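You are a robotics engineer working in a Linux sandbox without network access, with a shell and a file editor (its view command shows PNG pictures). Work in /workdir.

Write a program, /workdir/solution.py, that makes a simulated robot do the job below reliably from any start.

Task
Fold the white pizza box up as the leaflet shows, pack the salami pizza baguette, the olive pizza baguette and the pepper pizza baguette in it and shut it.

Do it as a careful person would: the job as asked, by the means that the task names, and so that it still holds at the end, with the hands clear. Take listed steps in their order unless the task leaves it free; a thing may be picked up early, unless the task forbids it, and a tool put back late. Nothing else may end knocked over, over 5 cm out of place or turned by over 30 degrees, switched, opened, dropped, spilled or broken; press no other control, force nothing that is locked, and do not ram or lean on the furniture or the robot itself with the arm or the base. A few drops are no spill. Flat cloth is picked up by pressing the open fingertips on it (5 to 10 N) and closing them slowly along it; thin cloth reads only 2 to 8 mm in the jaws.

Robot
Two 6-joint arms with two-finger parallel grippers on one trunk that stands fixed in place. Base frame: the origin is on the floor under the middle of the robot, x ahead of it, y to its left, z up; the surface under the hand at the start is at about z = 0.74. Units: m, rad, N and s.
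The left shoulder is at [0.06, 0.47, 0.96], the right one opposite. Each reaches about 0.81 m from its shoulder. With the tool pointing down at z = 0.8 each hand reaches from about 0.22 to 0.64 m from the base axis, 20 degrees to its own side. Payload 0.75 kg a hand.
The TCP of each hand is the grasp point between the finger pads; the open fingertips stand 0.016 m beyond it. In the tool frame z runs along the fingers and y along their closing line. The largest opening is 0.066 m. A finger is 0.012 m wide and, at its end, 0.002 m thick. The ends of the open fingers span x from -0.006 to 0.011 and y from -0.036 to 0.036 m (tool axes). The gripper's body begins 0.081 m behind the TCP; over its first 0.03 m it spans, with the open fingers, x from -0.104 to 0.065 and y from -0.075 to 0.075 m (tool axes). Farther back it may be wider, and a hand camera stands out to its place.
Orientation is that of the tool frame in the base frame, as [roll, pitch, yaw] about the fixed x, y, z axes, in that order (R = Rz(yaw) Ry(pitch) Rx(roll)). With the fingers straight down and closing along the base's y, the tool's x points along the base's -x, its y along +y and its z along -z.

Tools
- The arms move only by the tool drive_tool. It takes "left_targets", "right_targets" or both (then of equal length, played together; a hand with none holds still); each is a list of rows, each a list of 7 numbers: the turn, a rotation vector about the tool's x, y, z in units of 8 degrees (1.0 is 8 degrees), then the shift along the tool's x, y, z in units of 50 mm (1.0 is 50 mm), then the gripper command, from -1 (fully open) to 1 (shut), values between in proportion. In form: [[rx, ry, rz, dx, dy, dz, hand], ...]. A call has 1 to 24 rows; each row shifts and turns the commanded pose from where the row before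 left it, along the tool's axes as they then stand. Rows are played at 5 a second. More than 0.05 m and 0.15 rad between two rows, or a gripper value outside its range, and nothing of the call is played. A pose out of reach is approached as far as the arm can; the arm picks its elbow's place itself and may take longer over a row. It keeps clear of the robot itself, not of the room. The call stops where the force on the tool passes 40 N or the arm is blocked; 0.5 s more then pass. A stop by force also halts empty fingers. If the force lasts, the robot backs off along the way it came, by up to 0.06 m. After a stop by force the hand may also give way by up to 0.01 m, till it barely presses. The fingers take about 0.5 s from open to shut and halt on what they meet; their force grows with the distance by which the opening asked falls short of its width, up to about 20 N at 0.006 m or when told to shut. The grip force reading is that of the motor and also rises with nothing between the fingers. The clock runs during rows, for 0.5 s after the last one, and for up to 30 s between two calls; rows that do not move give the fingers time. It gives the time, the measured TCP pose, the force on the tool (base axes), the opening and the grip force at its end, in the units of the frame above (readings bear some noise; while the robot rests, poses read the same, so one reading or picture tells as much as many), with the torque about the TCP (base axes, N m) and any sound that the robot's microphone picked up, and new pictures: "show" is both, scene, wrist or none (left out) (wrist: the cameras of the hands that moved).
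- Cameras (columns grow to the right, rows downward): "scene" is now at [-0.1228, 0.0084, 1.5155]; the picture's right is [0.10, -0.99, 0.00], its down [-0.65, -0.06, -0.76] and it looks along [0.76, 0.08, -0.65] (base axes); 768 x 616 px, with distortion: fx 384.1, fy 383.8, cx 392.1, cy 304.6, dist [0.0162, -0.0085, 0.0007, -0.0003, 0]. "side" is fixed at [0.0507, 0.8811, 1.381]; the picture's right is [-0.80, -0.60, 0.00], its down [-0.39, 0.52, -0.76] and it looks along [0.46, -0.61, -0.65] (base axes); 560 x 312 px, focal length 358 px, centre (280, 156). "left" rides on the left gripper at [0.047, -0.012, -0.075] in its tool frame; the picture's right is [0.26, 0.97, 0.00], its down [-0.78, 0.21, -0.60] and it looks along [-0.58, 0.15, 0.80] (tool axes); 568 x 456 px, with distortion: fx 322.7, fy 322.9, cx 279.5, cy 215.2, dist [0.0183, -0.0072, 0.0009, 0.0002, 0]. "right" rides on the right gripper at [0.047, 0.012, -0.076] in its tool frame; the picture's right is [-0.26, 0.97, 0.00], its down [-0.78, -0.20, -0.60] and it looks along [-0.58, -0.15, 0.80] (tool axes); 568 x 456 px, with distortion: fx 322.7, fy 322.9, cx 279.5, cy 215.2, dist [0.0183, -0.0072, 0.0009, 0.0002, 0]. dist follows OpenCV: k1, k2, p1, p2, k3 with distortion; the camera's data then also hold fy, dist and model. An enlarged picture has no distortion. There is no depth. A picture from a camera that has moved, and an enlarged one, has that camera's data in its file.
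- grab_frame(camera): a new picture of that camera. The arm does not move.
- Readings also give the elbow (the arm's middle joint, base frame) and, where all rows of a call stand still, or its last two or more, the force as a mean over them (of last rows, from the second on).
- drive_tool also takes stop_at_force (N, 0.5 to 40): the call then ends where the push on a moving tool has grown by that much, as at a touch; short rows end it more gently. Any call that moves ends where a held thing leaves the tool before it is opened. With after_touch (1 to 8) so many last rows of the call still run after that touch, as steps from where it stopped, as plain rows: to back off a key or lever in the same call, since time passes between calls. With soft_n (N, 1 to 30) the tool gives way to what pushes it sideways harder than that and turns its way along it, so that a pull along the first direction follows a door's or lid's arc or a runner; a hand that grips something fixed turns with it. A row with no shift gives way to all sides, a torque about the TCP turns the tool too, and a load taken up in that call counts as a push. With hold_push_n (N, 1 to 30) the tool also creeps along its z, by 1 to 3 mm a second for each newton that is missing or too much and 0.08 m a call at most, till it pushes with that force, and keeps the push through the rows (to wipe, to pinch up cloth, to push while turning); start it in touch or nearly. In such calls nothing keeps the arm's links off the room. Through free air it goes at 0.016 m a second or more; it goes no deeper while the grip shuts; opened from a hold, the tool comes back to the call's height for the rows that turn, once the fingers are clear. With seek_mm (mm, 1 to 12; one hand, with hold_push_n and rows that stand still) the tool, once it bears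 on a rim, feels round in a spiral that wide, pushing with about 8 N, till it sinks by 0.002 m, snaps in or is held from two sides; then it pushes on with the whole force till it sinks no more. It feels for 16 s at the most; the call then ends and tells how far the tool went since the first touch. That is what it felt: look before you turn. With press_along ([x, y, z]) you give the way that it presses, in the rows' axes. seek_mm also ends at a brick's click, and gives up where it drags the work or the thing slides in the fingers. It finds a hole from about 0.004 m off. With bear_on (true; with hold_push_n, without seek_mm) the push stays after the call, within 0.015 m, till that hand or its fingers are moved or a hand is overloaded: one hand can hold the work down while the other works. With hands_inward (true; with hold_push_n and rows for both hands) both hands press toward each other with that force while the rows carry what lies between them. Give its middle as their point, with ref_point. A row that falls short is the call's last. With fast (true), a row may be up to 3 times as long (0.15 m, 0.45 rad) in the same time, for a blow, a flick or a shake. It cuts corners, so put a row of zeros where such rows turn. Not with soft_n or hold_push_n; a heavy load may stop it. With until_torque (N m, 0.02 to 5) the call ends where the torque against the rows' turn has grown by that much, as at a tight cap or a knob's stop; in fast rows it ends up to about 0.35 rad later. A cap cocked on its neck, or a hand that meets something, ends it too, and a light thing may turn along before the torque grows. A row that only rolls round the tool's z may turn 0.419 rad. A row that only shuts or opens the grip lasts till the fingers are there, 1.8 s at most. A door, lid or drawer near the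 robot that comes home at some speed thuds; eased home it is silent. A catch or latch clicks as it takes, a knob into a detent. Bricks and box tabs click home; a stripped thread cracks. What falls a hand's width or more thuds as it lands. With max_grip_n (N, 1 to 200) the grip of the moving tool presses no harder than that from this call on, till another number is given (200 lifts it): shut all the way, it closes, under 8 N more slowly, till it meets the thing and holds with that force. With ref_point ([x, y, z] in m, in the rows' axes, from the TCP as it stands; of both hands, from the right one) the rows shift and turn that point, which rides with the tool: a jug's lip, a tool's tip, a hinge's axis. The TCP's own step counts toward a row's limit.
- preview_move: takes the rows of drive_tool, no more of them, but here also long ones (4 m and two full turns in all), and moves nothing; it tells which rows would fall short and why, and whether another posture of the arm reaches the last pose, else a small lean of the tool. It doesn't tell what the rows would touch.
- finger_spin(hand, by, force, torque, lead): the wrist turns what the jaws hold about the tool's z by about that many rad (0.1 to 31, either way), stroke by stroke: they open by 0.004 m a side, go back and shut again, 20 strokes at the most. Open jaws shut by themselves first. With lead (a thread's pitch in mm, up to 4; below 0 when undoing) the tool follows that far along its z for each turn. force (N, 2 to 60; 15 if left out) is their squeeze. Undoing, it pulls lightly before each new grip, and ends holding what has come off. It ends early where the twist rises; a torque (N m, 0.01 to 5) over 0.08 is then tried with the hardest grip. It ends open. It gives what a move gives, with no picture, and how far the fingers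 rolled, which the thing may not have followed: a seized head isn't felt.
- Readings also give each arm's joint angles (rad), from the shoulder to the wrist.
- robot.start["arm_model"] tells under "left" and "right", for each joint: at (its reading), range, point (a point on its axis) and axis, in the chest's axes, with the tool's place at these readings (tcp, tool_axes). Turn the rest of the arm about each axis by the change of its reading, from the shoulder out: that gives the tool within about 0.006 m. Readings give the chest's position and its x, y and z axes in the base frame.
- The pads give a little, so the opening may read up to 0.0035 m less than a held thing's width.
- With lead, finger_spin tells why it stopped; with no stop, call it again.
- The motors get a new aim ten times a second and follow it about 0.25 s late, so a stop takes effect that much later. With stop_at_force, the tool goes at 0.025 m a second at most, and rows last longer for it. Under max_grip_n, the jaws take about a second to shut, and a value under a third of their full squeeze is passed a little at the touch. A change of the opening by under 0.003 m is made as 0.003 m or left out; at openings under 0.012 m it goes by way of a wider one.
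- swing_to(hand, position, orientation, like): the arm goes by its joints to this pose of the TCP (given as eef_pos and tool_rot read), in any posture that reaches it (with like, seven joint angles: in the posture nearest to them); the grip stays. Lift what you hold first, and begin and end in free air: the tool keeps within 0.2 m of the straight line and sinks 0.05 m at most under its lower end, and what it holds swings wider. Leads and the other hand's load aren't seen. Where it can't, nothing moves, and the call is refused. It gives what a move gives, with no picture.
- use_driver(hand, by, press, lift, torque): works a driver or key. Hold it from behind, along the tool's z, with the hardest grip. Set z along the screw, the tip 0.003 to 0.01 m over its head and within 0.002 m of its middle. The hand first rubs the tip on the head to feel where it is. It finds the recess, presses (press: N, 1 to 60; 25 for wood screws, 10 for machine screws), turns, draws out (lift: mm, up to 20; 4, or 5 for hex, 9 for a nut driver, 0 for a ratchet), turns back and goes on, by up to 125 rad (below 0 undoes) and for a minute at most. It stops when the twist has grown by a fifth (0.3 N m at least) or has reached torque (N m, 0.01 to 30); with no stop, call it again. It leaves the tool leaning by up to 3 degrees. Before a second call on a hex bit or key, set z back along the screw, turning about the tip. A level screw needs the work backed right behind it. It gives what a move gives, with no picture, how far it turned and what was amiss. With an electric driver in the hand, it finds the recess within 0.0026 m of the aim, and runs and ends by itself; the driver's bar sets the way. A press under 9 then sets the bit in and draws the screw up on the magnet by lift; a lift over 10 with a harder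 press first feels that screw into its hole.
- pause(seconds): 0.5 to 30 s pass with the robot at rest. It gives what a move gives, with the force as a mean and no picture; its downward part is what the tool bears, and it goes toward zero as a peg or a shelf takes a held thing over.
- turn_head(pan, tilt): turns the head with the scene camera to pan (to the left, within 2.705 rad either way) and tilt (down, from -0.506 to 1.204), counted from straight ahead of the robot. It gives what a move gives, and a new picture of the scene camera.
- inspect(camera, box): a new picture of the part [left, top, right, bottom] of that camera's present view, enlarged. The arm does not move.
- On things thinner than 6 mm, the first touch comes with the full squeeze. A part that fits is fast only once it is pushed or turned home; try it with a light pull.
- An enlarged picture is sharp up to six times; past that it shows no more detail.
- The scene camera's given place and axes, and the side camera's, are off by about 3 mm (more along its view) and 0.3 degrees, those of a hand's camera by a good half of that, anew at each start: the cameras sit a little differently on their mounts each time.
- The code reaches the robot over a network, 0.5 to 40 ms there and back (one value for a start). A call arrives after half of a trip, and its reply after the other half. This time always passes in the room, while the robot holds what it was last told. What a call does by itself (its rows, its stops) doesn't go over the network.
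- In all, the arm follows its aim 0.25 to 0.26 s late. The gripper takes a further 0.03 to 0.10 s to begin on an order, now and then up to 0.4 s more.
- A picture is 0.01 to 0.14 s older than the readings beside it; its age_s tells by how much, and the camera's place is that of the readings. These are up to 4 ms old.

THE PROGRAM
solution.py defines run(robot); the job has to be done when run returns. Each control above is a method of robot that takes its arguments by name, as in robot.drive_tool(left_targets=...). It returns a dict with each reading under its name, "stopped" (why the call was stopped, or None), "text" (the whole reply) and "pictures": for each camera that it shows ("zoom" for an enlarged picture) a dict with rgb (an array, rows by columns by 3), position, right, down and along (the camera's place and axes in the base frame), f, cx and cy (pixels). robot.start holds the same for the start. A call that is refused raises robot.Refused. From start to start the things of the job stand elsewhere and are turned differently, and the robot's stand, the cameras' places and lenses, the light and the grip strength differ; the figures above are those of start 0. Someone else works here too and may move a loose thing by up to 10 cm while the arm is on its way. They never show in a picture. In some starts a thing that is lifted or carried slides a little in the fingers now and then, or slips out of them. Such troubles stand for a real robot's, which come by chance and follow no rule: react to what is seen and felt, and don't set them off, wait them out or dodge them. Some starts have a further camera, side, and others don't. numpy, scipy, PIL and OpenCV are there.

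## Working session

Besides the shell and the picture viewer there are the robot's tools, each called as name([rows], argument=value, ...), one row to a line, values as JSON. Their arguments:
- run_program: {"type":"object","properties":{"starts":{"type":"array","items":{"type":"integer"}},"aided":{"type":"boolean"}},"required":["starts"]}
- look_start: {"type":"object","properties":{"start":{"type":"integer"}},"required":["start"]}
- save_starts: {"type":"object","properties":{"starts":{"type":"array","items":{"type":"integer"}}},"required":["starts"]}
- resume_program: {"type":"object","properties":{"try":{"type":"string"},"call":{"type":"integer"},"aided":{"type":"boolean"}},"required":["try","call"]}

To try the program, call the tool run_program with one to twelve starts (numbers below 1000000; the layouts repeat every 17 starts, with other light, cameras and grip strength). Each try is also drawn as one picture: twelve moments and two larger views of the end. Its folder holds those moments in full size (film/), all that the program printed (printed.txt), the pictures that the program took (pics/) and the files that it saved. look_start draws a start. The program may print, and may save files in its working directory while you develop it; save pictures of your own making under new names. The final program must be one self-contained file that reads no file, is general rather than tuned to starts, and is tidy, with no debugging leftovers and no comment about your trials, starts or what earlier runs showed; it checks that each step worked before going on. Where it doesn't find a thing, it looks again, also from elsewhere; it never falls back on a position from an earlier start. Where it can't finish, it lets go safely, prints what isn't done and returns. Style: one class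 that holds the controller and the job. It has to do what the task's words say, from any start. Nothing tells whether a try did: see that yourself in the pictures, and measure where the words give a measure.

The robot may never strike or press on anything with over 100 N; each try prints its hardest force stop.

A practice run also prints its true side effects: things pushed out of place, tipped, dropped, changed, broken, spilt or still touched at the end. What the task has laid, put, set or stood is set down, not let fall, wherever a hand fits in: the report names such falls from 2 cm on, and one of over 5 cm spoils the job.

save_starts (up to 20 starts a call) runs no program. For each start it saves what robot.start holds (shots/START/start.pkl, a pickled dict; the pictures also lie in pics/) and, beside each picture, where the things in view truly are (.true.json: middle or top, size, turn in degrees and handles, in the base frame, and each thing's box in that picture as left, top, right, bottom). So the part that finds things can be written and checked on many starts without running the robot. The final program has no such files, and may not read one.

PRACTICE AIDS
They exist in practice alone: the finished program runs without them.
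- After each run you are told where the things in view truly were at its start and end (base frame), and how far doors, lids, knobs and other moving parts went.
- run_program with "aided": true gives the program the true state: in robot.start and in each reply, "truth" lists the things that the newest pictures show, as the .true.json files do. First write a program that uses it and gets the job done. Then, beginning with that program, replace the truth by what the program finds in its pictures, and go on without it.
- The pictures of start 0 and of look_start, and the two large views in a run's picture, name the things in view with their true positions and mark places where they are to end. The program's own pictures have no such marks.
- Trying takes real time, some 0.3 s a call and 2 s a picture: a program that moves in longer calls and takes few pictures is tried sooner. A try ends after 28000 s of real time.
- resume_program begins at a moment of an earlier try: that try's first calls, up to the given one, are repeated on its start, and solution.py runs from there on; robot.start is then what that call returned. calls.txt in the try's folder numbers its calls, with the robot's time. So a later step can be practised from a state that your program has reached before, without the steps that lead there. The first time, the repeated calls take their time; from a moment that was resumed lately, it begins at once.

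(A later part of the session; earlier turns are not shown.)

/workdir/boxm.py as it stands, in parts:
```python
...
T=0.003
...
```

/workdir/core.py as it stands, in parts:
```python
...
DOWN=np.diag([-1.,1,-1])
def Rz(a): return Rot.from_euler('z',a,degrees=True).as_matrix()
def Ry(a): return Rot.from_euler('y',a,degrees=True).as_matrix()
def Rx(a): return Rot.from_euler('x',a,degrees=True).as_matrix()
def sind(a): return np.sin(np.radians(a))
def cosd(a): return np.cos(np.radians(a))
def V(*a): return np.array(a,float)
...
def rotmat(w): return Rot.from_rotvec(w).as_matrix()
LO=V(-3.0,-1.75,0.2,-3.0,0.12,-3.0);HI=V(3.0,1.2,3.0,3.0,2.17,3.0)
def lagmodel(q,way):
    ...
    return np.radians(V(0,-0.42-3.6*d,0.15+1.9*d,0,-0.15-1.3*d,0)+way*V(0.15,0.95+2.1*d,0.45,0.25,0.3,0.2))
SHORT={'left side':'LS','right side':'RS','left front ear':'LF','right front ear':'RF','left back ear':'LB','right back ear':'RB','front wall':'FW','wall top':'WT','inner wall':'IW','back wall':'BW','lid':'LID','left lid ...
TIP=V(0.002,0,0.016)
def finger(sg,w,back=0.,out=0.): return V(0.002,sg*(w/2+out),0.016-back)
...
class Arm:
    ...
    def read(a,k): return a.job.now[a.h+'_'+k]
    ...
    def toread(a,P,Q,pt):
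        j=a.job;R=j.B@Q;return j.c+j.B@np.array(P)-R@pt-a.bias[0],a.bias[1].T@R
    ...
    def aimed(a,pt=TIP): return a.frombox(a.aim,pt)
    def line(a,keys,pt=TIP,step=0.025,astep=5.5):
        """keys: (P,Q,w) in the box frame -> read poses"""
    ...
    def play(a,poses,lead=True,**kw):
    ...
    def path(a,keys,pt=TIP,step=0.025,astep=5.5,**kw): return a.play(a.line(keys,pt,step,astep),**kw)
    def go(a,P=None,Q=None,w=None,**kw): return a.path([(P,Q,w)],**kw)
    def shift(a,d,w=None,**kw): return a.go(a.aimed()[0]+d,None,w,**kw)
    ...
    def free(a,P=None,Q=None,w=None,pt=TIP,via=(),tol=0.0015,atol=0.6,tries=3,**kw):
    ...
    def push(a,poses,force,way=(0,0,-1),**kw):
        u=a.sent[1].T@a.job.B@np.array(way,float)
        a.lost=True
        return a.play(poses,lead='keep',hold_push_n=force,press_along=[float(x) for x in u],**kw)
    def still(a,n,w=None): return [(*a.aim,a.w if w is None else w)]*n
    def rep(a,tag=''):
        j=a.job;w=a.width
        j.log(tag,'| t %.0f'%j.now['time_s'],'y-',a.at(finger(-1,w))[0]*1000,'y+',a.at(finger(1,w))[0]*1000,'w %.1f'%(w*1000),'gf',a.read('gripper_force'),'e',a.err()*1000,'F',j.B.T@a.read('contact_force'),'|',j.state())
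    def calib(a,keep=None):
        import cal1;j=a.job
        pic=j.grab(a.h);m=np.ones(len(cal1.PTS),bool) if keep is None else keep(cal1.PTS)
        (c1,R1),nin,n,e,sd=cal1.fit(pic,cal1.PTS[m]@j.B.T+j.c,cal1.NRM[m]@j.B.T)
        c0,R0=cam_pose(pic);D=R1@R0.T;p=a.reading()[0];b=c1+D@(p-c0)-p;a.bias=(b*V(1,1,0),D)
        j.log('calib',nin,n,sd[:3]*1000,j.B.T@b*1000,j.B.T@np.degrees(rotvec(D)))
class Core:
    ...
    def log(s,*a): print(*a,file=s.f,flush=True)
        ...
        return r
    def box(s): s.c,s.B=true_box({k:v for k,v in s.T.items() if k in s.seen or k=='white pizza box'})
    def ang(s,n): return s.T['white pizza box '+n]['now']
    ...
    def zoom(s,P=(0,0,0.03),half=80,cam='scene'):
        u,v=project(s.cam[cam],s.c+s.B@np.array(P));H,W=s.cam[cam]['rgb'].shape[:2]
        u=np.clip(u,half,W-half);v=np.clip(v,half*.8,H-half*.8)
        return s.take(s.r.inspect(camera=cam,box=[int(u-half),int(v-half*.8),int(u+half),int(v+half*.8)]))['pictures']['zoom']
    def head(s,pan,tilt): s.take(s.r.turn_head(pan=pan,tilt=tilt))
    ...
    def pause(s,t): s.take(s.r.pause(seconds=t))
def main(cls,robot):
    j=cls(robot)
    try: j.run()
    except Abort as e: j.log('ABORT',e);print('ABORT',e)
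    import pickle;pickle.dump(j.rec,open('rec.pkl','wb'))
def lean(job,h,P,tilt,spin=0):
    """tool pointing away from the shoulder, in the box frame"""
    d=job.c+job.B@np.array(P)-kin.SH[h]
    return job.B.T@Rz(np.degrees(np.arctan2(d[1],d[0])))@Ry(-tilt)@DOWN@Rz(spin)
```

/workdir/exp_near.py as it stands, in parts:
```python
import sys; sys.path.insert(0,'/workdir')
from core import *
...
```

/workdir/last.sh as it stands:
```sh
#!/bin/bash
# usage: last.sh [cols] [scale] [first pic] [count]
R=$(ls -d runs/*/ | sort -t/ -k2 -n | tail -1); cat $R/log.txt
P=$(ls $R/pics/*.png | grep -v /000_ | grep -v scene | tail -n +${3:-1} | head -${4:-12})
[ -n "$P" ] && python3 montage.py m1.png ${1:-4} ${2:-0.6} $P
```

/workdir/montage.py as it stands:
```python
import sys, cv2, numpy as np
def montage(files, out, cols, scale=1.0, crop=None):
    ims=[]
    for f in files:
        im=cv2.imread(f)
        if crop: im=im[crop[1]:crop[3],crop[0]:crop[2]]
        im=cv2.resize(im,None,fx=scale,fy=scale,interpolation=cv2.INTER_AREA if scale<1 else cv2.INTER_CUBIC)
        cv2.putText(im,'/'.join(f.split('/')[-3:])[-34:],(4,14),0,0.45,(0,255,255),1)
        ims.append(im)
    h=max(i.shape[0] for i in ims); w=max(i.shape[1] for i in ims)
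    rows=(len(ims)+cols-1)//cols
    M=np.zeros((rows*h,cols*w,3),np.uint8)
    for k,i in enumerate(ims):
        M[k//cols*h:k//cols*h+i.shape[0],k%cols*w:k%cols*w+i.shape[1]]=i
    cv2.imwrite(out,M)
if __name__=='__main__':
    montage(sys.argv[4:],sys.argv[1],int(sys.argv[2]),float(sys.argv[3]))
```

```bash
cd /workdir
cat > solution.py <<'EOF'
import sys; sys.path.insert(0,'/workdir')
from core import *
Q0=Rz(-90)@DOWN;Q1=Rz(90)@DOWN
H=0.0495
class J(Core):
    def drag(s,dx):
        a=s.L;Q=Q0
        a.free((-0.02,0.1,0.009),Q,0.0,via=[((-0.02,0.1,0.05),Q,0)]);a.push(a.still(5),6);a.push(a.line([(a.aimed()[0]+s.B.T@V(dx,0,0),None,None)],step=0.006),6);a.rep('drag');a.shift(V(0,0,0.04));s.box()
    def edge(s,sg,Y,th): return V(sg*(0.1065+H*cosd(th)),Y,0.0015+H*sind(th))
    def lift(s,a,sg,Y,phi,top):
        Q=Ry(sg*phi)@Q0;w=0.060;A=V(sg*0.101,Y,0.003)
        a.free(A+V(0,0,0.03),Q,w,pt=finger(-sg,w),via=[(A+V(0,0,0.08),Q,w)],tol=0.002)
        a.go(A,Q,w,pt=finger(-sg,w),step=0.006)
        a.push(a.still(4),6)
        a.push([(*a.toread(A,Q,finger(-sg,max(w,0.052))),w) for w in (0.056,0.052,0.048,0.044,0.044,0.044)],6,max_grip_n=8);a.rep('squeezed')
        pt=finger(-sg,a.width)
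        a.push(a.line([(a.aimed(pt)[0],Ry(sg*(phi-top))@Q0,None)],pt,astep=4),6);a.rep('rolled')
        a.play(a.line([(a.aimed(pt)[0]+V(0,0,0.01),Ry(sg*(phi-top+15))@Q0,0.066),(a.aimed(pt)[0]+V(0,0,0.06),Q0,0.066)],pt),max_grip_n=200);a.rep('let go');s.box()
    def scoop(s,a,sg,Y,phi,d,th0):
        Q=Ry(sg*phi)@Q0;w=0.05;pB=finger(sg,w,d);E=s.edge(sg,Y,th0);n=V(sg*cosd(phi),0,-sind(phi))
        a.free(E+n*0.008-Q[:,2]*0.03,Q,w,pt=pB,tol=0.002)
        a.go(E+n*0.008,Q,w,pt=pB,step=0.008);a.rep('beside')
        poses=[]
        for w in list(np.arange(0.044,0.021,-0.006))+list(np.arange(0.022,0.002,-0.003))+[0,0,0]:
            th=max(th0,90-phi-np.degrees(np.arctan2(max(w-0.003,0),d)))
            poses.append((*a.toread(s.edge(sg,Y,th)+n*max(0,w-0.026)/3,Q,finger(sg,max(w,0.003),d)),w if w>0.012 else 0))
        a.play(poses);a.rep('pinched')
    def bend(s,a,sg,Y,th,d,w=None,pitch=0):
        Q=Ry(sg*(90-th))
        a.go((sg*0.1065,Y,0.004),Q@Rx(pitch)@Q0,w,pt=TIP+(Rx(pitch)@Q0).T@V(0,0,d-H),astep=4)
    def run(s):
        s.R.free((0.3,-0.25,0.3),DOWN)
        s.head(0.45,0.9);s.box();a=s.L;b=s.R
        s.drag(-0.036);sg=-1;Y=0.05;d=0.022
        a.free((-0.08,0,0.06),Q0,0.062);a.calib()
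        s.lift(a,sg,Y,20,62)
        s.scoop(a,sg,Y,20,d,s.ang('left side'));s.box()
        s.bend(a,sg,Y,146,d);a.rep('peak');s.pause(30);s.pause(20);s.bend(a,sg,Y,85,d)
        a.play(a.still(3,0.04));a.shift(V(0,0,0.06));a.free((0.03,0.1,0.25),Q0);s.box();a.rep('near done')
        th=s.ang('left side');hinge=V(-0.1065,-0.08,0.0015);T=Rx(45)@Q1;pt=TIP+T.T@V(0,0,-0.024)
        Q=Ry(th-90)@T
        b.free(hinge-Q[:,2]*0.05,Q,0.05,pt=pt,via=[(hinge+V(0,-0.08,0.12),Q,0.05)],tol=0.003);b.go(hinge,pt=pt,step=0.01);b.rep('around')
        b.play(b.still(5,0));b.rep('r pinch');s.zoom((-0.05,-0.05,0.02),80)
        for r in (20,35,45,55):
            b.go(hinge,Ry(th-90-r)@T,pt=pt);b.rep('roll %d'%r)
        s.zoom((0,0,0.05),130);s.log(s.T['white pizza box'],s.T['white pizza box right side'])
def run(robot): main(J,robot)
EOF
```

```text
(no output)
```

run_program(starts=[2], aided=true)

```text
start 2: the program ran to its end; ended at 121 s after 39 calls; force stops 0; side effects: none; picture: runs/025_start2/film.png
truly, at the start (base frame, m): white pizza box middle [0.461, 0.281, 0.741], turned -3.0 degrees; salami pizza baguette middle [0.536, -0.107, 0.754], turned 87.0 degrees; white pizza box inside top [0.461, 0.283, 0.743], turned -3.0 degrees; olive pizza baguette middle [0.456, -0.097, 0.754], turned 85.0 degrees; pepper pizza baguette middle [0.377, -0.086, 0.754], turned 83.0 degrees; white pizza box left side middle [0.33, 0.287, 0.741], turned to 0.0 degrees (shut 90.0, open 0.0); white pizza box front wall middle [0.455, 0.15, 0.741], turned to -0.0 degrees (shut 90.0, open 0.0); white pizza box left front ear middle [0.324, 0.155, 0.741], turned to -0.0 degrees (shut 90.0, open 0.0); white pizza box wall top middle [0.454, 0.122, 0.741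], turned to -0.0 degrees (shut 90.0, open 0.0); white pizza box left back ear middle [0.336, 0.418, 0.741], turned to 0.0 degrees (shut 90.0, open 0.0); white pizza box back wall middle [0.467, 0.412, 0.741], turned to 0.0 degrees (shut 90.0, open 0.0); baking tray middle [0.456, -0.097, 0.746], turned 85.0 degrees; white pizza box inner wall middle [0.453, 0.095, 0.741], turned to 0.0 degrees (shut 90.0, open 0.0); white pizza box right side middle [0.592, 0.275, 0.741], turned to 0.0 degrees (shut 90.0, open 0.0); white pizza box right front ear middle [0.586, 0.143, 0.741], turned to -0.0 degrees (shut 90.0, open 0.0); white pizza box right back ear middle [0.598, 0.406, 0.741], turned to 0.0 degrees (shut 90.0, open 0.0)
truly, at the end (base frame, m): white pizza box middle [0.451, 0.287, 0.741], turned -2.0 degrees; salami pizza baguette middle [0.536, -0.107, 0.754], turned 87.0 degrees; white pizza box inside top [0.451, 0.289, 0.743], turned -2.0 degrees; olive pizza baguette middle [0.456, -0.097, 0.754], turned 85.0 degrees; pepper pizza baguette middle [0.377, -0.086, 0.754], turned 83.0 degrees; white pizza box left front ear middle [0.334, 0.158, 0.766], turned to -7.4 degrees (shut 90.0, open 0.0); white pizza box left side middle [0.342, 0.29, 0.766], turned to 84.8 degrees (shut 90.0, open 0.0); white pizza box front wall middle [0.447, 0.156, 0.742], turned to 0.1 degrees (shut 90.0, open 0.0); white pizza box wall top middle [0.446, 0.128, 0.742], turned to -0.0 degrees (shut 90.0, open 0.0); white pizza box inner wall middle [0.445, 0.1, 0.742], turned to -0.0 degrees (shut 90.0, open 0.0); white pizza box right front ear middle [0.578, 0.15, 0.742], turned to 0.1 degrees (shut 90.0, open 0.0); white pizza box left back ear middle [0.343, 0.421, 0.766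], turned to -7.8 degrees (shut 90.0, open 0.0); white pizza box back wall middle [0.455, 0.418, 0.741], turned to 0.0 degrees (shut 90.0, open 0.0); white pizza box right side middle [0.582, 0.283, 0.742], turned to 0.5 degrees (shut 90.0, open 0.0); white pizza box right back ear middle [0.586, 0.413, 0.742], turned to 0.1 degrees (shut 90.0, open 0.0); baking tray middle [0.456, -0.097, 0.746], turned 85.0 degrees
truly, parts that move: white pizza box left side turns from 90 (shut) to 0 (open) degrees: 0 at the start, 0 to 143.9 on the way, 84.8 at the end; white pizza box front wall turns from 90 (shut) to 0 (open) degrees: -0 at the start, -0 to 0.2 on the way, 0.1 at the end; white pizza box left front ear turns from 90 (shut) to 0 (open) degrees: -0 at the start, -18.3 to -0 on the way, -7.4 at the end; white pizza box wall top turns from 90 (shut) to 0 (open) degrees: -0 at the start, -0 to -0 on the way, -0 at the end; white pizza box left back ear turns from 90 (shut) to 0 (open) degrees: 0 at the start, -18.7 to 0.1 on the way, -7.8 at the end; white pizza box back wall turns from 90 (shut) to 0 (open) degrees: 0 at the start, -0.1 to 0.1 on the way, 0 at the end; white pizza box inner wall turns from 90 (shut) to 0 (open) degrees: 0 at the start, 0 to 0 on the way, -0 at the end; white pizza box right side turns from 90 (shut) to 0 (open) degrees: 0 at the start, 0 to 0.5 on the way, 0.5 at the end
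ABORT out of reach right [338.7 200.4 778.1] [ 63.7  70.6  35.8  25.6  32.6 -43.1]
```

```bash
cd /workdir && ./last.sh 3 0.8 | cut -c1-900 | tail -n +6
```

```text
beside | t 45 y- [-149.8   48.4    3.6] y+ [-103.2   48.2   20.7] w 49.7 gf 0.1 e [-0.7 -1.7  0.7] F [-5.6  2.1  4.1] | box 0 -0 1 y-1 t0 LS 30
pinched | t 48 y- [-114.7   49.8   27.5] y+ [-111.8   49.8   28.5] w 3.1 gf 23.1 e [ 1.2 -0.2  0.1] F [-1.  -0.  -3.7] | box 6 1 2 y-1 t0 LS 62
peak | t 53 y- [-84.1  51.2  24.1] y+ [-82.5  51.3  21.8] w 2.8 gf 23.8 e [0.4 1.3 3.6] F [-13.3   1.8  11.2] | box 1 5 1 y-2 t0 LS 139 LF -4 LB -4
near done | t 115 y- [  6.1  96.  250.9] y+ [ 46.1  96.2 251.1] w 40.0 gf 0.0 e [-0.1  0.1  1. ] F [10.8 -1.9  2.4] | box -0 0 1 y-2 t0 LS 85 LF -7 LB -8
ABORT out of reach right [338.7 200.4 778.1] [ 63.7  70.6  35.8  25.6  32.6 -43.1]
```

View /workdir/m1.png

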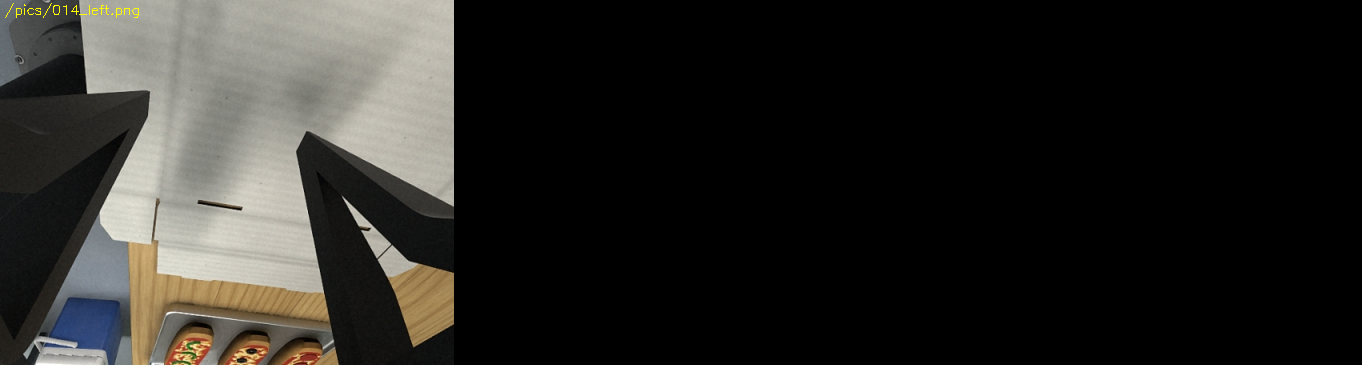

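```bash
cd /workdir && cat > lay.py <<'EOF'
from core import *
# box x,y,yaw; tray x,y
LAY=[(.511,.233,8,.552,-.10),(.499,.318,11,.431,-.033),(.461,.281,-3,.456,-.097),(.459,.186,-13,.515,-.174),(.505,.224,-8,.496,-.108),(.474,.236,-10,.546,-.12),(.462,.227,19,.494,-.113),(.522,.278,-16,.507,-.059),(.473,.233,12,.484,-.128),(.447,.224,11,.454,-.112),(.466,.331,-5,.477,-.018),(.463,.219,-2,.493,-.123),(.452,.034,-3,.518,-.308),(.509,.272,13,.493,-.071),(.447,.131,-8,.521,-.216),(.498,.267,-2,.544,-.071),(.447,.169,-2,.543,-.168)]
Q0=Rz(-90)@DOWN;Q1=Rz(90)@DOWN
EOF
python3 - <<'EOF'
import pickle
from lay import *
s=pickle.load(open('/workdir/shots/2/start.pkl','rb'))
print([ (j['range']) for j in s['arm_model']['right']['joints']] if 'joints' in s['arm_model']['right'] else s['arm_model']['right'])
for y in (0.03,0.23,0.28,0.31,0.33):
  for Y in (-0.085,-0.12):
    for p in (45,55):
        out=[]
        for r in (0,25,50):
            T=Rx(p)@Q1;R=Ry(85-90-r)@T;pt=TIP+T.T@V(0,0,-0.028)
            q=kin.ik('right',V(0.345,y+Y,0.7415)-R@pt,R)
            out.append(None if q is None else np.degrees(q).round())
        print(y,Y,p,*out)
EOF
```

```text
{'at': [1.07425, 0.4208, 0.0, 1.0294, 0.0014, 1.70152, 1.07198], 'range': [[-3.05433, 3.05433], [-1.81514, 1.22173], [0.0, 0.0], [0.03491, 3.10669], [-3.05433, 3.05433], [-1.8326, 2.19911], [-3.05433, 3.05433]], 'point': [[0.06, -0.47, -0.048], [0.06, -0.47, 0.0], [0.06, -0.47, 0.0], [0.1443, -0.3145, 0.2495], [0.2388, -0.1399, 0.2736], [0.2861, -0.0526, 0.2856], [0.2855, -0.0535, 0.1809]], 'axis': [[0.0, 0.0, 1.0], [-0.8793, 0.4763, 0.0], [0.0, 0.0, 0.0], [-0.8793, 0.4763, 0.0], [0.4729, 0.8729, 0.1204], [-0.8793, 0.4762, 0.0013], [-0.006, -0.0082, -0.9999]], 'slides': [False, False, False, False, False, False, False], 'tcp':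 [0.285, -0.0542, 0.0859], 'tool_axes': [[-1.0, -0.0017, 0.0052], [-0.0017, 1.0, -0.0082], [-0.0052, -0.0082, -1.0]]}
0.03 -0.085 45 [  44.   34.  114.  100.   28. -139.] [ 54.  34. 125. 165.  31. 148.] [  63.   42.  128. -167.   57.  114.]
0.03 -0.085 55 [  41.   37.  116.  114.   40. -157.] [ 49.  38. 126. 153.  45. 154.] [ 56.  46. 128. 176.  65. 120.]
0.03 -0.12 45 [  40.   31.  119.  101.   31. -145.] [ 50.  32. 131. 161.  35. 148.] [  59.   42.  134. -171.   62.  116.]
0.03 -0.12 55 [  37.   35.  122.  113.   43. -160.] [ 44.  36. 131. 149.  49. 152.] [ 52.  45. 134. 172.  70. 120.]
0.23 -0.085 45 [ 60.  56.  66.  49.  24. -72.] [  67.   53.   78. -132.    4.   95.] [  74.   58.   81. -135.   31.   86.]
0.23 -0.085 55 [  58.   56.   73.   90.   23. -113.] [ 65.  54.  82. 161.  17. 160.] [  70.   58.   85. -163.   34.  109.]
0.23 -0.12 45 [ 58.  50.  77.  62.  22. -87.] [  66.   48.   88. -168.    9.  130.] [  72.   53.   91. -144.   35.   94.]
0.23 -0.12 55 [  56.   51.   83.  101.   25. -126.] [ 63.  50.  92. 162.  22. 158.] [  68.   55.   94. -168.   40.  113.]
0.28 -0.085 45 [ 62.  66.  44.  32.  31. -52.] [ 69.  61.  60. -33.   9.  -3.] [  75.   65.   64. -118.   25.   67.]
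0.28 -0.085 55 [ 61.  64.  54.  67.  23. -87.] [ 67.  61.  66. 154.   8. 168.] [  72.   65.   69. -154.   26.  100.]
0.28 -0.12 45 [ 61.  58.  61.  44.  25. -66.] [ 68.  55.  73. -91.   4.  54.] [  74.   60.   76. -131.   29.   81.]
0.28 -0.12 55 [  59.   58.   68.   84.   22. -106.] [ 65.  56.  78. 161.  14. 161.] [  71.   60.   80. -161.   32.  107.]
0.31 -0.085 45 None [ 70.  68.  44. -20.  16. -16.] [  76.   71.   50. -101.   23.   49.]
0.31 -0.085 55 [ 62.  72.  38.  50.  26. -67.] [  68.   67.   53.   89.    2. -125.] [  73.   70.   57. -144.   21.   89.]
0.31 -0.12 45 [ 62.  65.  47.  34.  30. -54.] [ 69.  60.  62. -37.   8.   1.] [  75.   64.   66. -120.   26.   70.]
0.31 -0.12 55 [ 61.  63.  56.  70.  22. -90.] [ 67.  60.  67. 156.   9. 166.] [  72.   64.   71. -155.   27.  101.]
0.33 -0.085 45 None [ 71.  76.  28. -15.  24. -21.] [ 76.  77.  36. -85.  24.  32.]
0.33 -0.085 55 None [ 69.  72.  42.  15.   6. -51.] [  74.   74.   46. -131.   17.   76.]
0.33 -0.12 45 [ 63.  71.  33.  27.  35. -46.] [ 70.  64.  53. -25.  12. -10.] [  76.   68.   57. -110.   24.   59.]
0.33 -0.12 55 [ 62.  68.  47.  59.  24. -77.] [  68.   64.   60.  143.    5. -180.] [  72.   67.   63. -150.   23.   96.]
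```

```bash
cd /workdir && python3 - <<'EOF'
s=open('/workdir/core.py').read()
s=s.replace("LO=V(-3.0,-1.75,0.2,-3.0,0.12,-3.0);HI=V(3.0,1.2,3.0,3.0,2.17,3.0)","LO=V(-3.0,-1.75,0.2,-3.0,0.05,-3.0);HI=V(3.0,1.21,3.0,3.0,2.17,3.0)")
s=s.replace("    def still(a,n,w=None)","""    def carry(a,x,y,yaw,lift=0.002):
        j=a.job;p,R=a.aim;c=j.c.copy();y0=np.degrees(np.arctan2(j.B[1,0],j.B[0,0]));d=V(x,y,c[2])-c
        n=int(max(2,np.linalg.norm(d)/0.008,abs(yaw-y0)/2))
        a.play([(c+d*k+Rz((yaw-y0)*k)@(p-c),Rz((yaw-y0)*k)@R,a.w) for k in np.linspace(0,1,n+1)[1:]]);j.c=c+d;j.B=Rz(yaw)
    def still(a,n,w=None)""")
open('/workdir/core.py','w').write(s)
s=open('/workdir/solution.py').read()
i=s.index("        a.play(a.still(3,0.04));a.shift");j=s.index("def run(robot)")
s=s[:i]+'''        s.box();a.carry(0.375,s.c[1],0)
        a.play(a.still(3,0.04));a.shift(V(0,0,0.06));a.free((0.1,0.15,0.25),Q0);s.box();a.rep('near done')
        P=V(-0.094,-0.125,0.012);Q=lean(s,'right',P,35)
        b.free(P,Q,0.0,via=[(P+V(0,-0.04,0.08),Q,0.0)]);b.rep('above')
        for k in range(6):
            b.shift(V(0,0,-0.005));b.rep('down');s.log(s.T['white pizza box right side'])
        s.zoom((0,0,0.05),130)
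'''+s[j:]
open('/workdir/solution.py','w').write(s)
EOF
```

```text
(no output)
```

run_program(starts=[2], aided=true)

```text
start 2: the program ran to its end; ended at 128 s after 48 calls; force stops 0; side effects: pizza carton front is still touched; pizza carton inner is still touched; picture: runs/026_start2/film.png
truly, at the start (base frame, m): white pizza box middle [0.461, 0.281, 0.741], turned -3.0 degrees; salami pizza baguette middle [0.536, -0.107, 0.754], turned 87.0 degrees; white pizza box inside top [0.461, 0.283, 0.743], turned -3.0 degrees; olive pizza baguette middle [0.456, -0.097, 0.754], turned 85.0 degrees; pepper pizza baguette middle [0.377, -0.086, 0.754], turned 83.0 degrees; white pizza box left side middle [0.33, 0.287, 0.741], turned to 0.0 degrees (shut 90.0, open 0.0); white pizza box front wall middle [0.455, 0.15, 0.741], turned to -0.0 degrees (shut 90.0, open 0.0); white pizza box left front ear middle [0.324, 0.155, 0.741], turned to -0.0 degrees (shut 90.0, open 0.0); white pizza box wall top middle [0.454, 0.122, 0.741], turned to -0.0 degrees (shut 90.0, open 0.0); white pizza box left back ear middle [0.336, 0.418, 0.741], turned to 0.0 degrees (shut 90.0, open 0.0); white pizza box back wall middle [0.467, 0.412, 0.741], turned to 0.0 degrees (shut 90.0, open 0.0); baking tray middle [0.456, -0.097, 0.746], turned 85.0 degrees; white pizza box inner wall middle [0.453, 0.095, 0.741], turned to 0.0 degrees (shut 90.0, open 0.0); white pizza box right side middle [0.592, 0.275, 0.741], turned to 0.0 degrees (shut 90.0, open 0.0); white pizza box right front ear middle [0.586, 0.143, 0.741], turned to -0.0 degrees (shut 90.0, open 0.0); white pizza box right back ear middle [0.598, 0.406, 0.741], turned to 0.0 degrees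 (shut 90.0, open 0.0)
truly, at the end (base frame, m): white pizza box middle [0.318, 0.288, 0.774], turned 9.0 degrees; salami pizza baguette middle [0.536, -0.107, 0.754], turned 87.0 degrees; white pizza box inside top [0.317, 0.29, 0.775], turned 9.0 degrees; olive pizza baguette middle [0.456, -0.097, 0.754], turned 85.0 degrees; pepper pizza baguette middle [0.377, -0.086, 0.754], turned 83.0 degrees; white pizza box left front ear middle [0.241, 0.145, 0.705], turned to -1.5 degrees (shut 90.0, open 0.0); white pizza box front wall middle [0.325, 0.157, 0.784], turned to -0.0 degrees (shut 90.0, open 0.0); white pizza box wall top middle [0.327, 0.13, 0.786], turned to 0.1 degrees (shut 90.0, open 0.0); white pizza box inner wall middle [0.328, 0.102, 0.789], turned to -0.1 degrees (shut 90.0, open 0.0); white pizza box left side middle [0.234, 0.277, 0.695], turned to 73.5 degrees (shut 90.0, open 0.0); white pizza box right back ear middle [0.386, 0.43, 0.871], turned to 0.3 degrees (shut 90.0, open 0.0); white pizza box right front ear middle [0.4, 0.168, 0.891], turned to 0.2 degrees (shut 90.0, open 0.0); white pizza box right side middle [0.393, 0.3, 0.881], turned to 0.5 degrees (shut 90.0, open 0.0); white pizza box right lid wing middle [0.374, 0.559, 0.853], turned to 0.2 degrees (shut 90.0, open 0.0); white pizza box left back ear middle [0.226, 0.407, 0.683], turned to -5.0 degrees (shut 90.0, open 0.0); white pizza box back wall middle [0.311, 0.419, 0.764], turned to -0.0 degrees (shut 90.0, open 0.0)
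truly, parts that move: white pizza box left side turns from 90 (shut) to 0 (open) degrees: 0 at the start, 0 to 143 on the way, 73.5 at the end; white pizza box front wall turns from 90 (shut) to 0 (open) degrees: -0 at the start, -0 to 0.3 on the way, -0 at the end; white pizza box left front ear turns from 90 (shut) to 0 (open) degrees: -0 at the start, -14.9 to -0 on the way, -1.5 at the end; white pizza box wall top turns from 90 (shut) to 0 (open) degrees: -0 at the start, -0 to 0.1 on the way, 0.1 at the end; white pizza box left back ear turns from 90 (shut) to 0 (open) degrees: 0 at the start, -16.1 to 0.1 on the way, -5 at the end; white pizza box back wall turns from 90 (shut) to 0 (open) degrees: 0 at the start, -0.4 to 0.1 on the way, -0 at the end; white pizza box inner wall turns from 90 (shut) to 0 (open) degrees: 0 at the start, -0.1 to 0 on the way, -0.1 at the end; white pizza box right side turns from 90 (shut) to 0 (open) degrees: 0 at the start, 0 to 0.6 on the way, 0.5 at the end
```

```bash
cd /workdir && ./last.sh 1 1.0 2 | cut -c1-420 | tail -n +9
```

```text
near done | t 116 y- [ 81.9 149.1 252.3] y+ [121.9 148.9 252.8] w 40.0 gf 0.1 e [1.8 0.1 2.6] F [ 5.2 -0.9 -0.7] | box 0 -0 2 y0 t0 LS 84 LB -5
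above | t 124 y- [ -92.9 -125.5   10.5] y+ [ -92.9 -125.5   10.5] w 0.0 gf 17.9 e [ 1.1 -0.5 -1.5] F [ 4.7 10.5 -2.9] | box -3 2 1 y-1 t0 LS 74 LF -7 LB -5
down | t 124 y- [ -93.6 -122.8    6.2] y+ [ -93.6 -122.8    6.2] w 0.0 gf 17.7 e [ 0.4  2.2 -0.8] F [ -5.  -14.    8.1] | box -4 3 8 y-1 t5 LS 74 LF -3 LB -5
{'name': 'white pizza box right side', 'centre': [0.503, 0.281, 0.759], 'moves': 'turns', 'axis': [-0.02, -1.0, 0.0], 'pivot': [0.478, 0.282, 0.757], 'now': 0.5, 'shut_open': [90.0, 0.0]}
down | t 125 y- [ -93.2 -121.9    3.9] y+ [ -93.2 -121.9    3.9] w 0.0 gf 17.6 e [0.8 3.1 1.9] F [ -3.  -12.4   8.4] | box -5 4 18 y-1 t12 LS 74 LF -2 LB -5
{'name': 'white pizza box right side', 'centre': [0.499, 0.282, 0.786], 'moves': 'turns', 'axis': [-0.02, -1.0, 0.0], 'pivot': [0.475, 0.283, 0.781], 'now': 0.5, 'shut_open': [90.0, 0.0]}
down | t 126 y- [ -93.  -121.6   -0.2] y+ [ -93.  -121.6   -0.2] w 0.0 gf 17.5 e [1.  3.4 2.8] F [-3.5 -8.2  6.7] | box -13 4 36 y-1 t27 LS 74 LF -2 LB -5
{'name': 'white pizza box right side', 'centre': [0.48, 0.283, 0.836], 'moves': 'turns', 'axis': [-0.02, -1.0, -0.01], 'pivot': [0.458, 0.283, 0.824], 'now': 0.5, 'shut_open': [90.0, 0.0]}
down | t 126 y- [ -95.  -123.2   -9.6] y+ [ -95.  -123.2   -9.6] w 0.0 gf 17.8 e [-1.   1.8 -1.6] F [-2.1 -5.1  4.5] | box -41 9 44 y5 t47 LS 74 LF -2 LB -5
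{'name': 'white pizza box right side', 'centre': [0.423, 0.298, 0.88], 'moves': 'turns', 'axis': [0.04, -1.0, 0.04], 'pivot': [0.407, 0.297, 0.862], 'now': 0.5, 'shut_open': [90.0, 0.0]}
down | t 127 y- [ -95.5 -124.1  -15.7] y+ [ -95.5 -124.1  -15.7] w 0.0 gf 18.0 e [-1.5  0.9 -2.7] F [-3.6 -8.2  5.3] | box -57 7 35 y9 t55 LS 74 LF -2 LB -5
{'name': 'white pizza box right side', 'centre': [0.393, 0.3, 0.882], 'moves': 'turns', 'axis': [0.05, -1.0, 0.08], 'pivot': [0.379, 0.298, 0.862], 'now': 0.5, 'shut_open': [90.0, 0.0]}
down | t 128 y- [ -97.  -122.4  -18.5] y+ [ -97.  -122.4  -18.5] w 0.0 gf 18.1 e [-3.   2.6 -0.5] F [ -6.3 -11.    7.3] | box -58 7 34 y9 t55 LS 74 LF -2 LB -5
{'name': 'white pizza box right side', 'centre': [0.393, 0.3, 0.881], 'moves': 'turns', 'axis': [0.05, -1.0, 0.08], 'pivot': [0.379, 0.298, 0.861], 'now': 0.5, 'shut_open': [90.0, 0.0]}
```

View /workdir/m1.png

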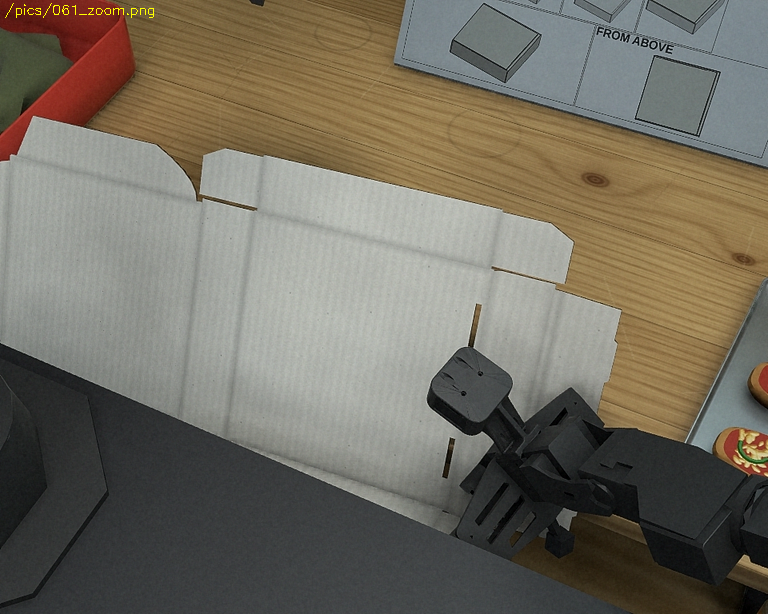

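```bash
cd /workdir
python3 - <<'EOF'
s=open('/workdir/solution.py').read()
i=s.index("        s.bend(a,sg,Y,146,d);a.rep('peak')");j=s.index("def run(robot)")
s=s[:i]+'''        pt=TIP+V(0,0,H-d);keys=[];xF=0.05
        for k in np.linspace(0,1,9)[1:]:
            rho=70*k;th=68-23*k;F=0.156+(xF-0.156)*k**1.5
            keys.append(((F-0.2625*cosd(rho),Y,0.004+0.2625*sind(rho)),Ry(rho-90+th)@Q0,None))
        a.path(keys[:4],pt,step=0.015);a.rep('half');a.path(keys[4:],pt,step=0.015);a.rep('stand');s.log(np.degrees(a.joints))
        for k in range(7):
            a.shift(V(0,0,-0.004));a.rep('push')
        s.zoom((0,0.05,0.08),170)
        a.shift(V(0,0,0.012));a.rep('back')
        keys=[]
        for k in np.linspace(1,0,9)[1:]:
            rho=70*k;th=90-45*k;F=0.10+(xF-0.10)*k
            keys.append(((F-0.255*cosd(rho),Y,0.004+0.25*sind(rho)),Ry(rho-90+th)@Q0,None))
        a.path(keys[:4],pt,step=0.015);a.rep('half');a.path(keys[4:],pt,step=0.015);a.rep('down');s.zoom((0,0.05,0.03),130)
'''+s[j:]
s=s.replace("sg=-1;Y=0.05","sg=-1;Y=0.075")
open('/workdir/solution.py','w').write(s)
EOF
```

```text
(no output)
```

run_program(starts=[2], aided=true)

```text
start 2: the program ran to its end; ended at 64 s after 42 calls; force stops 0; side effects: pizza carton left side is still touched; picture: runs/027_start2/film.png
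truly, at the start (base frame, m): white pizza box middle [0.461, 0.281, 0.741], turned -3.0 degrees; salami pizza baguette middle [0.536, -0.107, 0.754], turned 87.0 degrees; white pizza box inside top [0.461, 0.283, 0.743], turned -3.0 degrees; olive pizza baguette middle [0.456, -0.097, 0.754], turned 85.0 degrees; pepper pizza baguette middle [0.377, -0.086, 0.754], turned 83.0 degrees; white pizza box left side middle [0.33, 0.287, 0.741], turned to 0.0 degrees (shut 90.0, open 0.0); white pizza box front wall middle [0.455, 0.15, 0.741], turned to -0.0 degrees (shut 90.0, open 0.0); white pizza box left front ear middle [0.324, 0.155, 0.741], turned to -0.0 degrees (shut 90.0, open 0.0); white pizza box wall top middle [0.454, 0.122, 0.741], turned to -0.0 degrees (shut 90.0, open 0.0); white pizza box left back ear middle [0.336, 0.418, 0.741], turned to 0.0 degrees (shut 90.0, open 0.0); white pizza box back wall middle [0.467, 0.412, 0.741], turned to 0.0 degrees (shut 90.0, open 0.0); baking tray middle [0.456, -0.097, 0.746], turned 85.0 degrees; white pizza box inner wall middle [0.453, 0.095, 0.741], turned to 0.0 degrees (shut 90.0, open 0.0); white pizza box right side middle [0.592, 0.275, 0.741], turned to 0.0 degrees (shut 90.0, open 0.0); white pizza box right front ear middle [0.586, 0.143, 0.741], turned to -0.0 degrees (shut 90.0, open 0.0); white pizza box right back ear middle [0.598, 0.406, 0.741], turned to 0.0 degrees (shut 90.0, open 0.0)
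truly, at the end (base frame, m): white pizza box middle [0.399, 0.285, 0.742], turned -5.0 degrees; salami pizza baguette middle [0.536, -0.107, 0.754], turned 87.0 degrees; white pizza box inside top [0.399, 0.287, 0.744], turned -5.0 degrees; olive pizza baguette middle [0.456, -0.097, 0.754], turned 85.0 degrees; pepper pizza baguette middle [0.377, -0.086, 0.754], turned 83.0 degrees; white pizza box left back ear middle [0.304, 0.426, 0.766], turned to 0.1 degrees (shut 90.0, open 0.0); white pizza box left side middle [0.292, 0.296, 0.767], turned to 87.3 degrees (shut 90.0, open 0.0); white pizza box back wall middle [0.412, 0.416, 0.741], turned to 0.4 degrees (shut 90.0, open 0.0); white pizza box left lid wing middle [0.303, 0.556, 0.742], turned to 0.0 degrees (shut 90.0, open 0.0); white pizza box left front ear middle [0.279, 0.164, 0.767], turned to -0.0 degrees (shut 90.0, open 0.0); white pizza box lid middle [0.423, 0.541, 0.742], turned to -0.0 degrees (shut 90.0, open 0.0); white pizza box front wall middle [0.387, 0.155, 0.743], turned to 0.1 degrees (shut 90.0, open 0.0); white pizza box right back ear middle [0.542, 0.403, 0.742], turned to 0.7 degrees (shut 90.0, open 0.0); white pizza box right side middle [0.53, 0.273, 0.743], turned to 1.3 degrees (shut 90.0, open 0.0); white pizza box wall top middle [0.384, 0.127, 0.743], turned to -0.0 degrees (shut 90.0, open 0.0); white pizza box inner wall middle [0.381, 0.1, 0.743], turned to -0.0 degrees (shut 90.0, open 0.0)
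truly, parts that move: white pizza box left side turns from 90 (shut) to 0 (open) degrees: 0 at the start, 0 to 87.3 on the way, 87.3 at the end; white pizza box front wall turns from 90 (shut) to 0 (open) degrees: -0 at the start, -0 to 0.1 on the way, 0.1 at the end; white pizza box left front ear turns from 90 (shut) to 0 (open) degrees: -0 at the start, -0 to -0 on the way, -0 at the end; white pizza box wall top turns from 90 (shut) to 0 (open) degrees: -0 at the start, -0 to -0 on the way, -0 at the end; white pizza box left back ear turns from 90 (shut) to 0 (open) degrees: 0 at the start, 0 to 0.1 on the way, 0.1 at the end; white pizza box back wall turns from 90 (shut) to 0 (open) degrees: 0 at the start, -2.1 to 0.4 on the way, 0.4 at the end; white pizza box inner wall turns from 90 (shut) to 0 (open) degrees: 0 at the start, 0 to 0 on the way, -0 at the end; white pizza box right side turns from 90 (shut) to 0 (open) degrees: 0 at the start, 0 to 1.6 on the way, 1.3 at the end
```

```bash
cd /workdir && ./last.sh 2 0.8 2 | cut -c1-250 | tail -n +7
```

```text
pinched | t 47 y- [-115.5   74.4   27.6] y+ [-112.8   74.4   28.6] w 2.9 gf 23.5 e [ 0.4 -0.6  0.2] F [-0.6  0.9 -3.1] | box 5 1 2 y-6 t0 LS 63
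half | t 50 y- [-95.8  78.4 181.9] y+ [-93.7  78.4 181.8] w 2.1 gf 23.8 e [ 1.   3.4 -0.2] F [-8.3  1.9 -3.2] | box -4 10 90 y-5 t35 LS 54 RS 1 BW -2 LID -1
stand | t 52 y- [-28.   79.  272.6] y+ [-26.2  79.1 271.8] w 2.0 gf 23.1 e [ 1.1  4.  -3.4] F [-12.4   1.9  -4.8] | box 6 10 145 y-3 t67 LS 46 RS 2 BW -2 LID -1
[ 15.7  23.5  67.3   3.4 114.2 -76.8]
push | t 53 y- [-27.5  79.4 270.3] y+ [-25.6  79.4 269.5] w 2.0 gf 22.7 e [ 1.6  4.4 -1.7] F [ 3.1 -0.2  5.8] | box 6 9 143 y-4 t67 LS 47 RS 2 BW -2 LID -1
push | t 54 y- [-28.   79.7 267.1] y+ [-26.2  79.7 266.2] w 2.0 gf 22.7 e [ 1.   4.7 -1. ] F [ 3.8 -1.4  9.6] | box 6 9 142 y-5 t66 LS 49 RS 2 BW -2 LID -1
push | t 55 y- [-30.6  80.  263.8] y+ [-28.6  80.  262.8] w 2.2 gf 22.6 e [-1.5  5.  -0.3] F [ 7.5 -2.2  8.1] | box 4 9 140 y-5 t64 LS 53 RS 2 BW -2 LID -1
push | t 55 y- [-27.7  79.9 258.7] y+ [-25.8  79.9 257.9] w 2.0 gf 23.1 e [ 1.4  4.9 -1.3] F [ 1.7 -0.5  8.1] | box 15 10 137 y-5 t62 LS 52 RS 2 BW -2 LID -1
push | t 56 y- [-28.1  79.9 254.6] y+ [-26.3  79.9 253.8] w 2.0 gf 23.0 e [ 1.   4.9 -1.4] F [ 1.4 -0.2  7.3] | box 18 11 134 y-5 t60 LS 54 RS 2 BW -2 LID -1
push | t 57 y- [-28.3  80.2 250. ] y+ [-26.5  80.2 249.2] w 2.0 gf 23.1 e [ 0.7  5.2 -2. ] F [ 1.8 -1.   7.4] | box 20 10 132 y-5 t58 LS 56 RS 2 BW -2 LID -1
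push | t 58 y- [-28.5  80.1 247.1] y+ [-26.7  80.1 246.3] w 2.0 gf 23.2 e [ 0.6  5.1 -0.9] F [ 2.6 -0.3  6.1] | box 22 10 130 y-5 t56 LS 57 RS 2 BW -2 LID -1
back | t 58 y- [-27.8  79.9 258.8] y+ [-26.  80. 258.] w 2.0 gf 23.4 e [ 1.2  4.9 -1.2] F [-0.9 -0.2 -4.9] | box 16 10 137 y-4 t61 LS 52 RS 2 BW -2 LID -1
half | t 61 y- [-127.4   79.   174.5] y+ [-125.4   79.   174.1] w 2.1 gf 23.0 e [1.5 4.  0.1] F [ 7.9 -1.7  1.7] | box -39 10 86 y-5 t33 LS 66 RS 2 BW -1 LID -1
down | t 64 y- [-155.8   76.7   31.2] y+ [-153.6   76.7   31.2] w 2.2 gf 22.8 e [ 0.3  1.7 -0.3] F [ 1.3 -0.1  9.8] | box -45 6 2 y-5 t0 LS 87 RS 1 RB 1
```

View /workdir/m1.png

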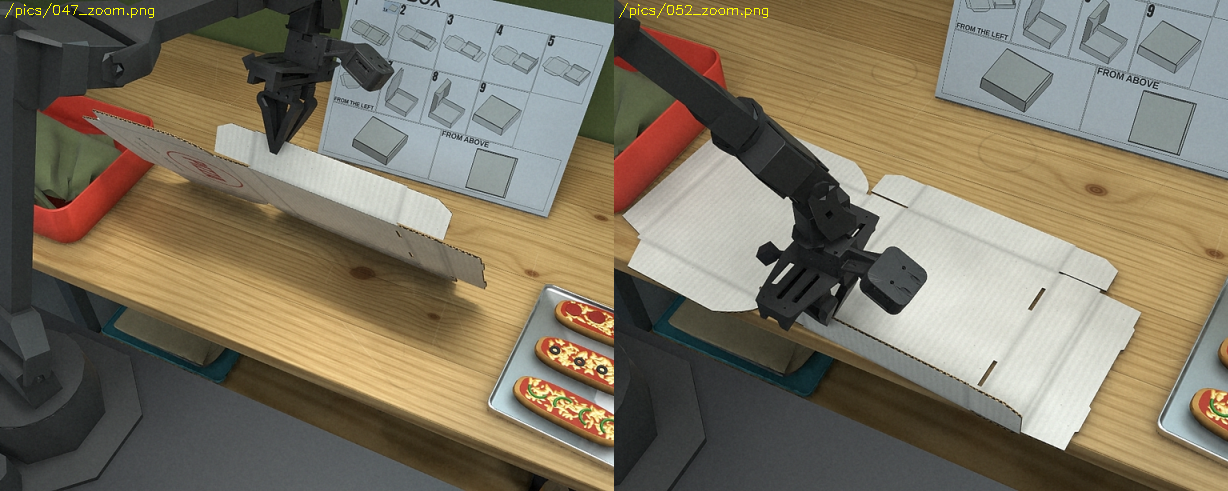

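```bash
cd /workdir && python3 - <<'EOF'
s=open('/workdir/solution.py').read()
i=s.index("        pt=TIP+V(0,0,H-d);keys=[]");j=s.index("def run(robot)")
s=s[:i]+'''        pt=TIP+V(0,0,H-d);keys=[];xF=-0.03
        for k in np.linspace(0,1,9)[1:]:
            rho=85*k;th=68-36*k;F=0.156+(xF-0.156)*k**1.5
            keys.append(((F-0.2625*cosd(rho),Y,0.004+0.2625*sind(rho)+0.003*k),Ry(rho-90+th)@Q0,None))
        a.path(keys,pt,step=0.015);a.rep('stand');s.log(np.degrees(a.joints))
        for k in range(7):
            a.shift(V(-0.005 if k in(1,2,3,4) else 0,0,-0.005));a.rep('push')
        s.zoom((0,0.05,0.08),170)
        a.shift(V(0,0,0.018));a.rep('back')
        keys=[]
        for k in np.linspace(1,0,9)[1:]:
            rho=80*k;th=90-50*k;F=0.10+(xF-0.10)*k
            keys.append(((F-0.255*cosd(rho),Y,0.004+0.255*sind(rho)),Ry(rho-90+th)@Q0,None))
        a.path(keys[:4],pt,step=0.015);a.rep('half');a.path(keys[4:],pt,step=0.015);a.rep('down');s.zoom((0,0.05,0.03),130)
'''+s[j:]
open('/workdir/solution.py','w').write(s)
EOF
```

```text
(no output)
```

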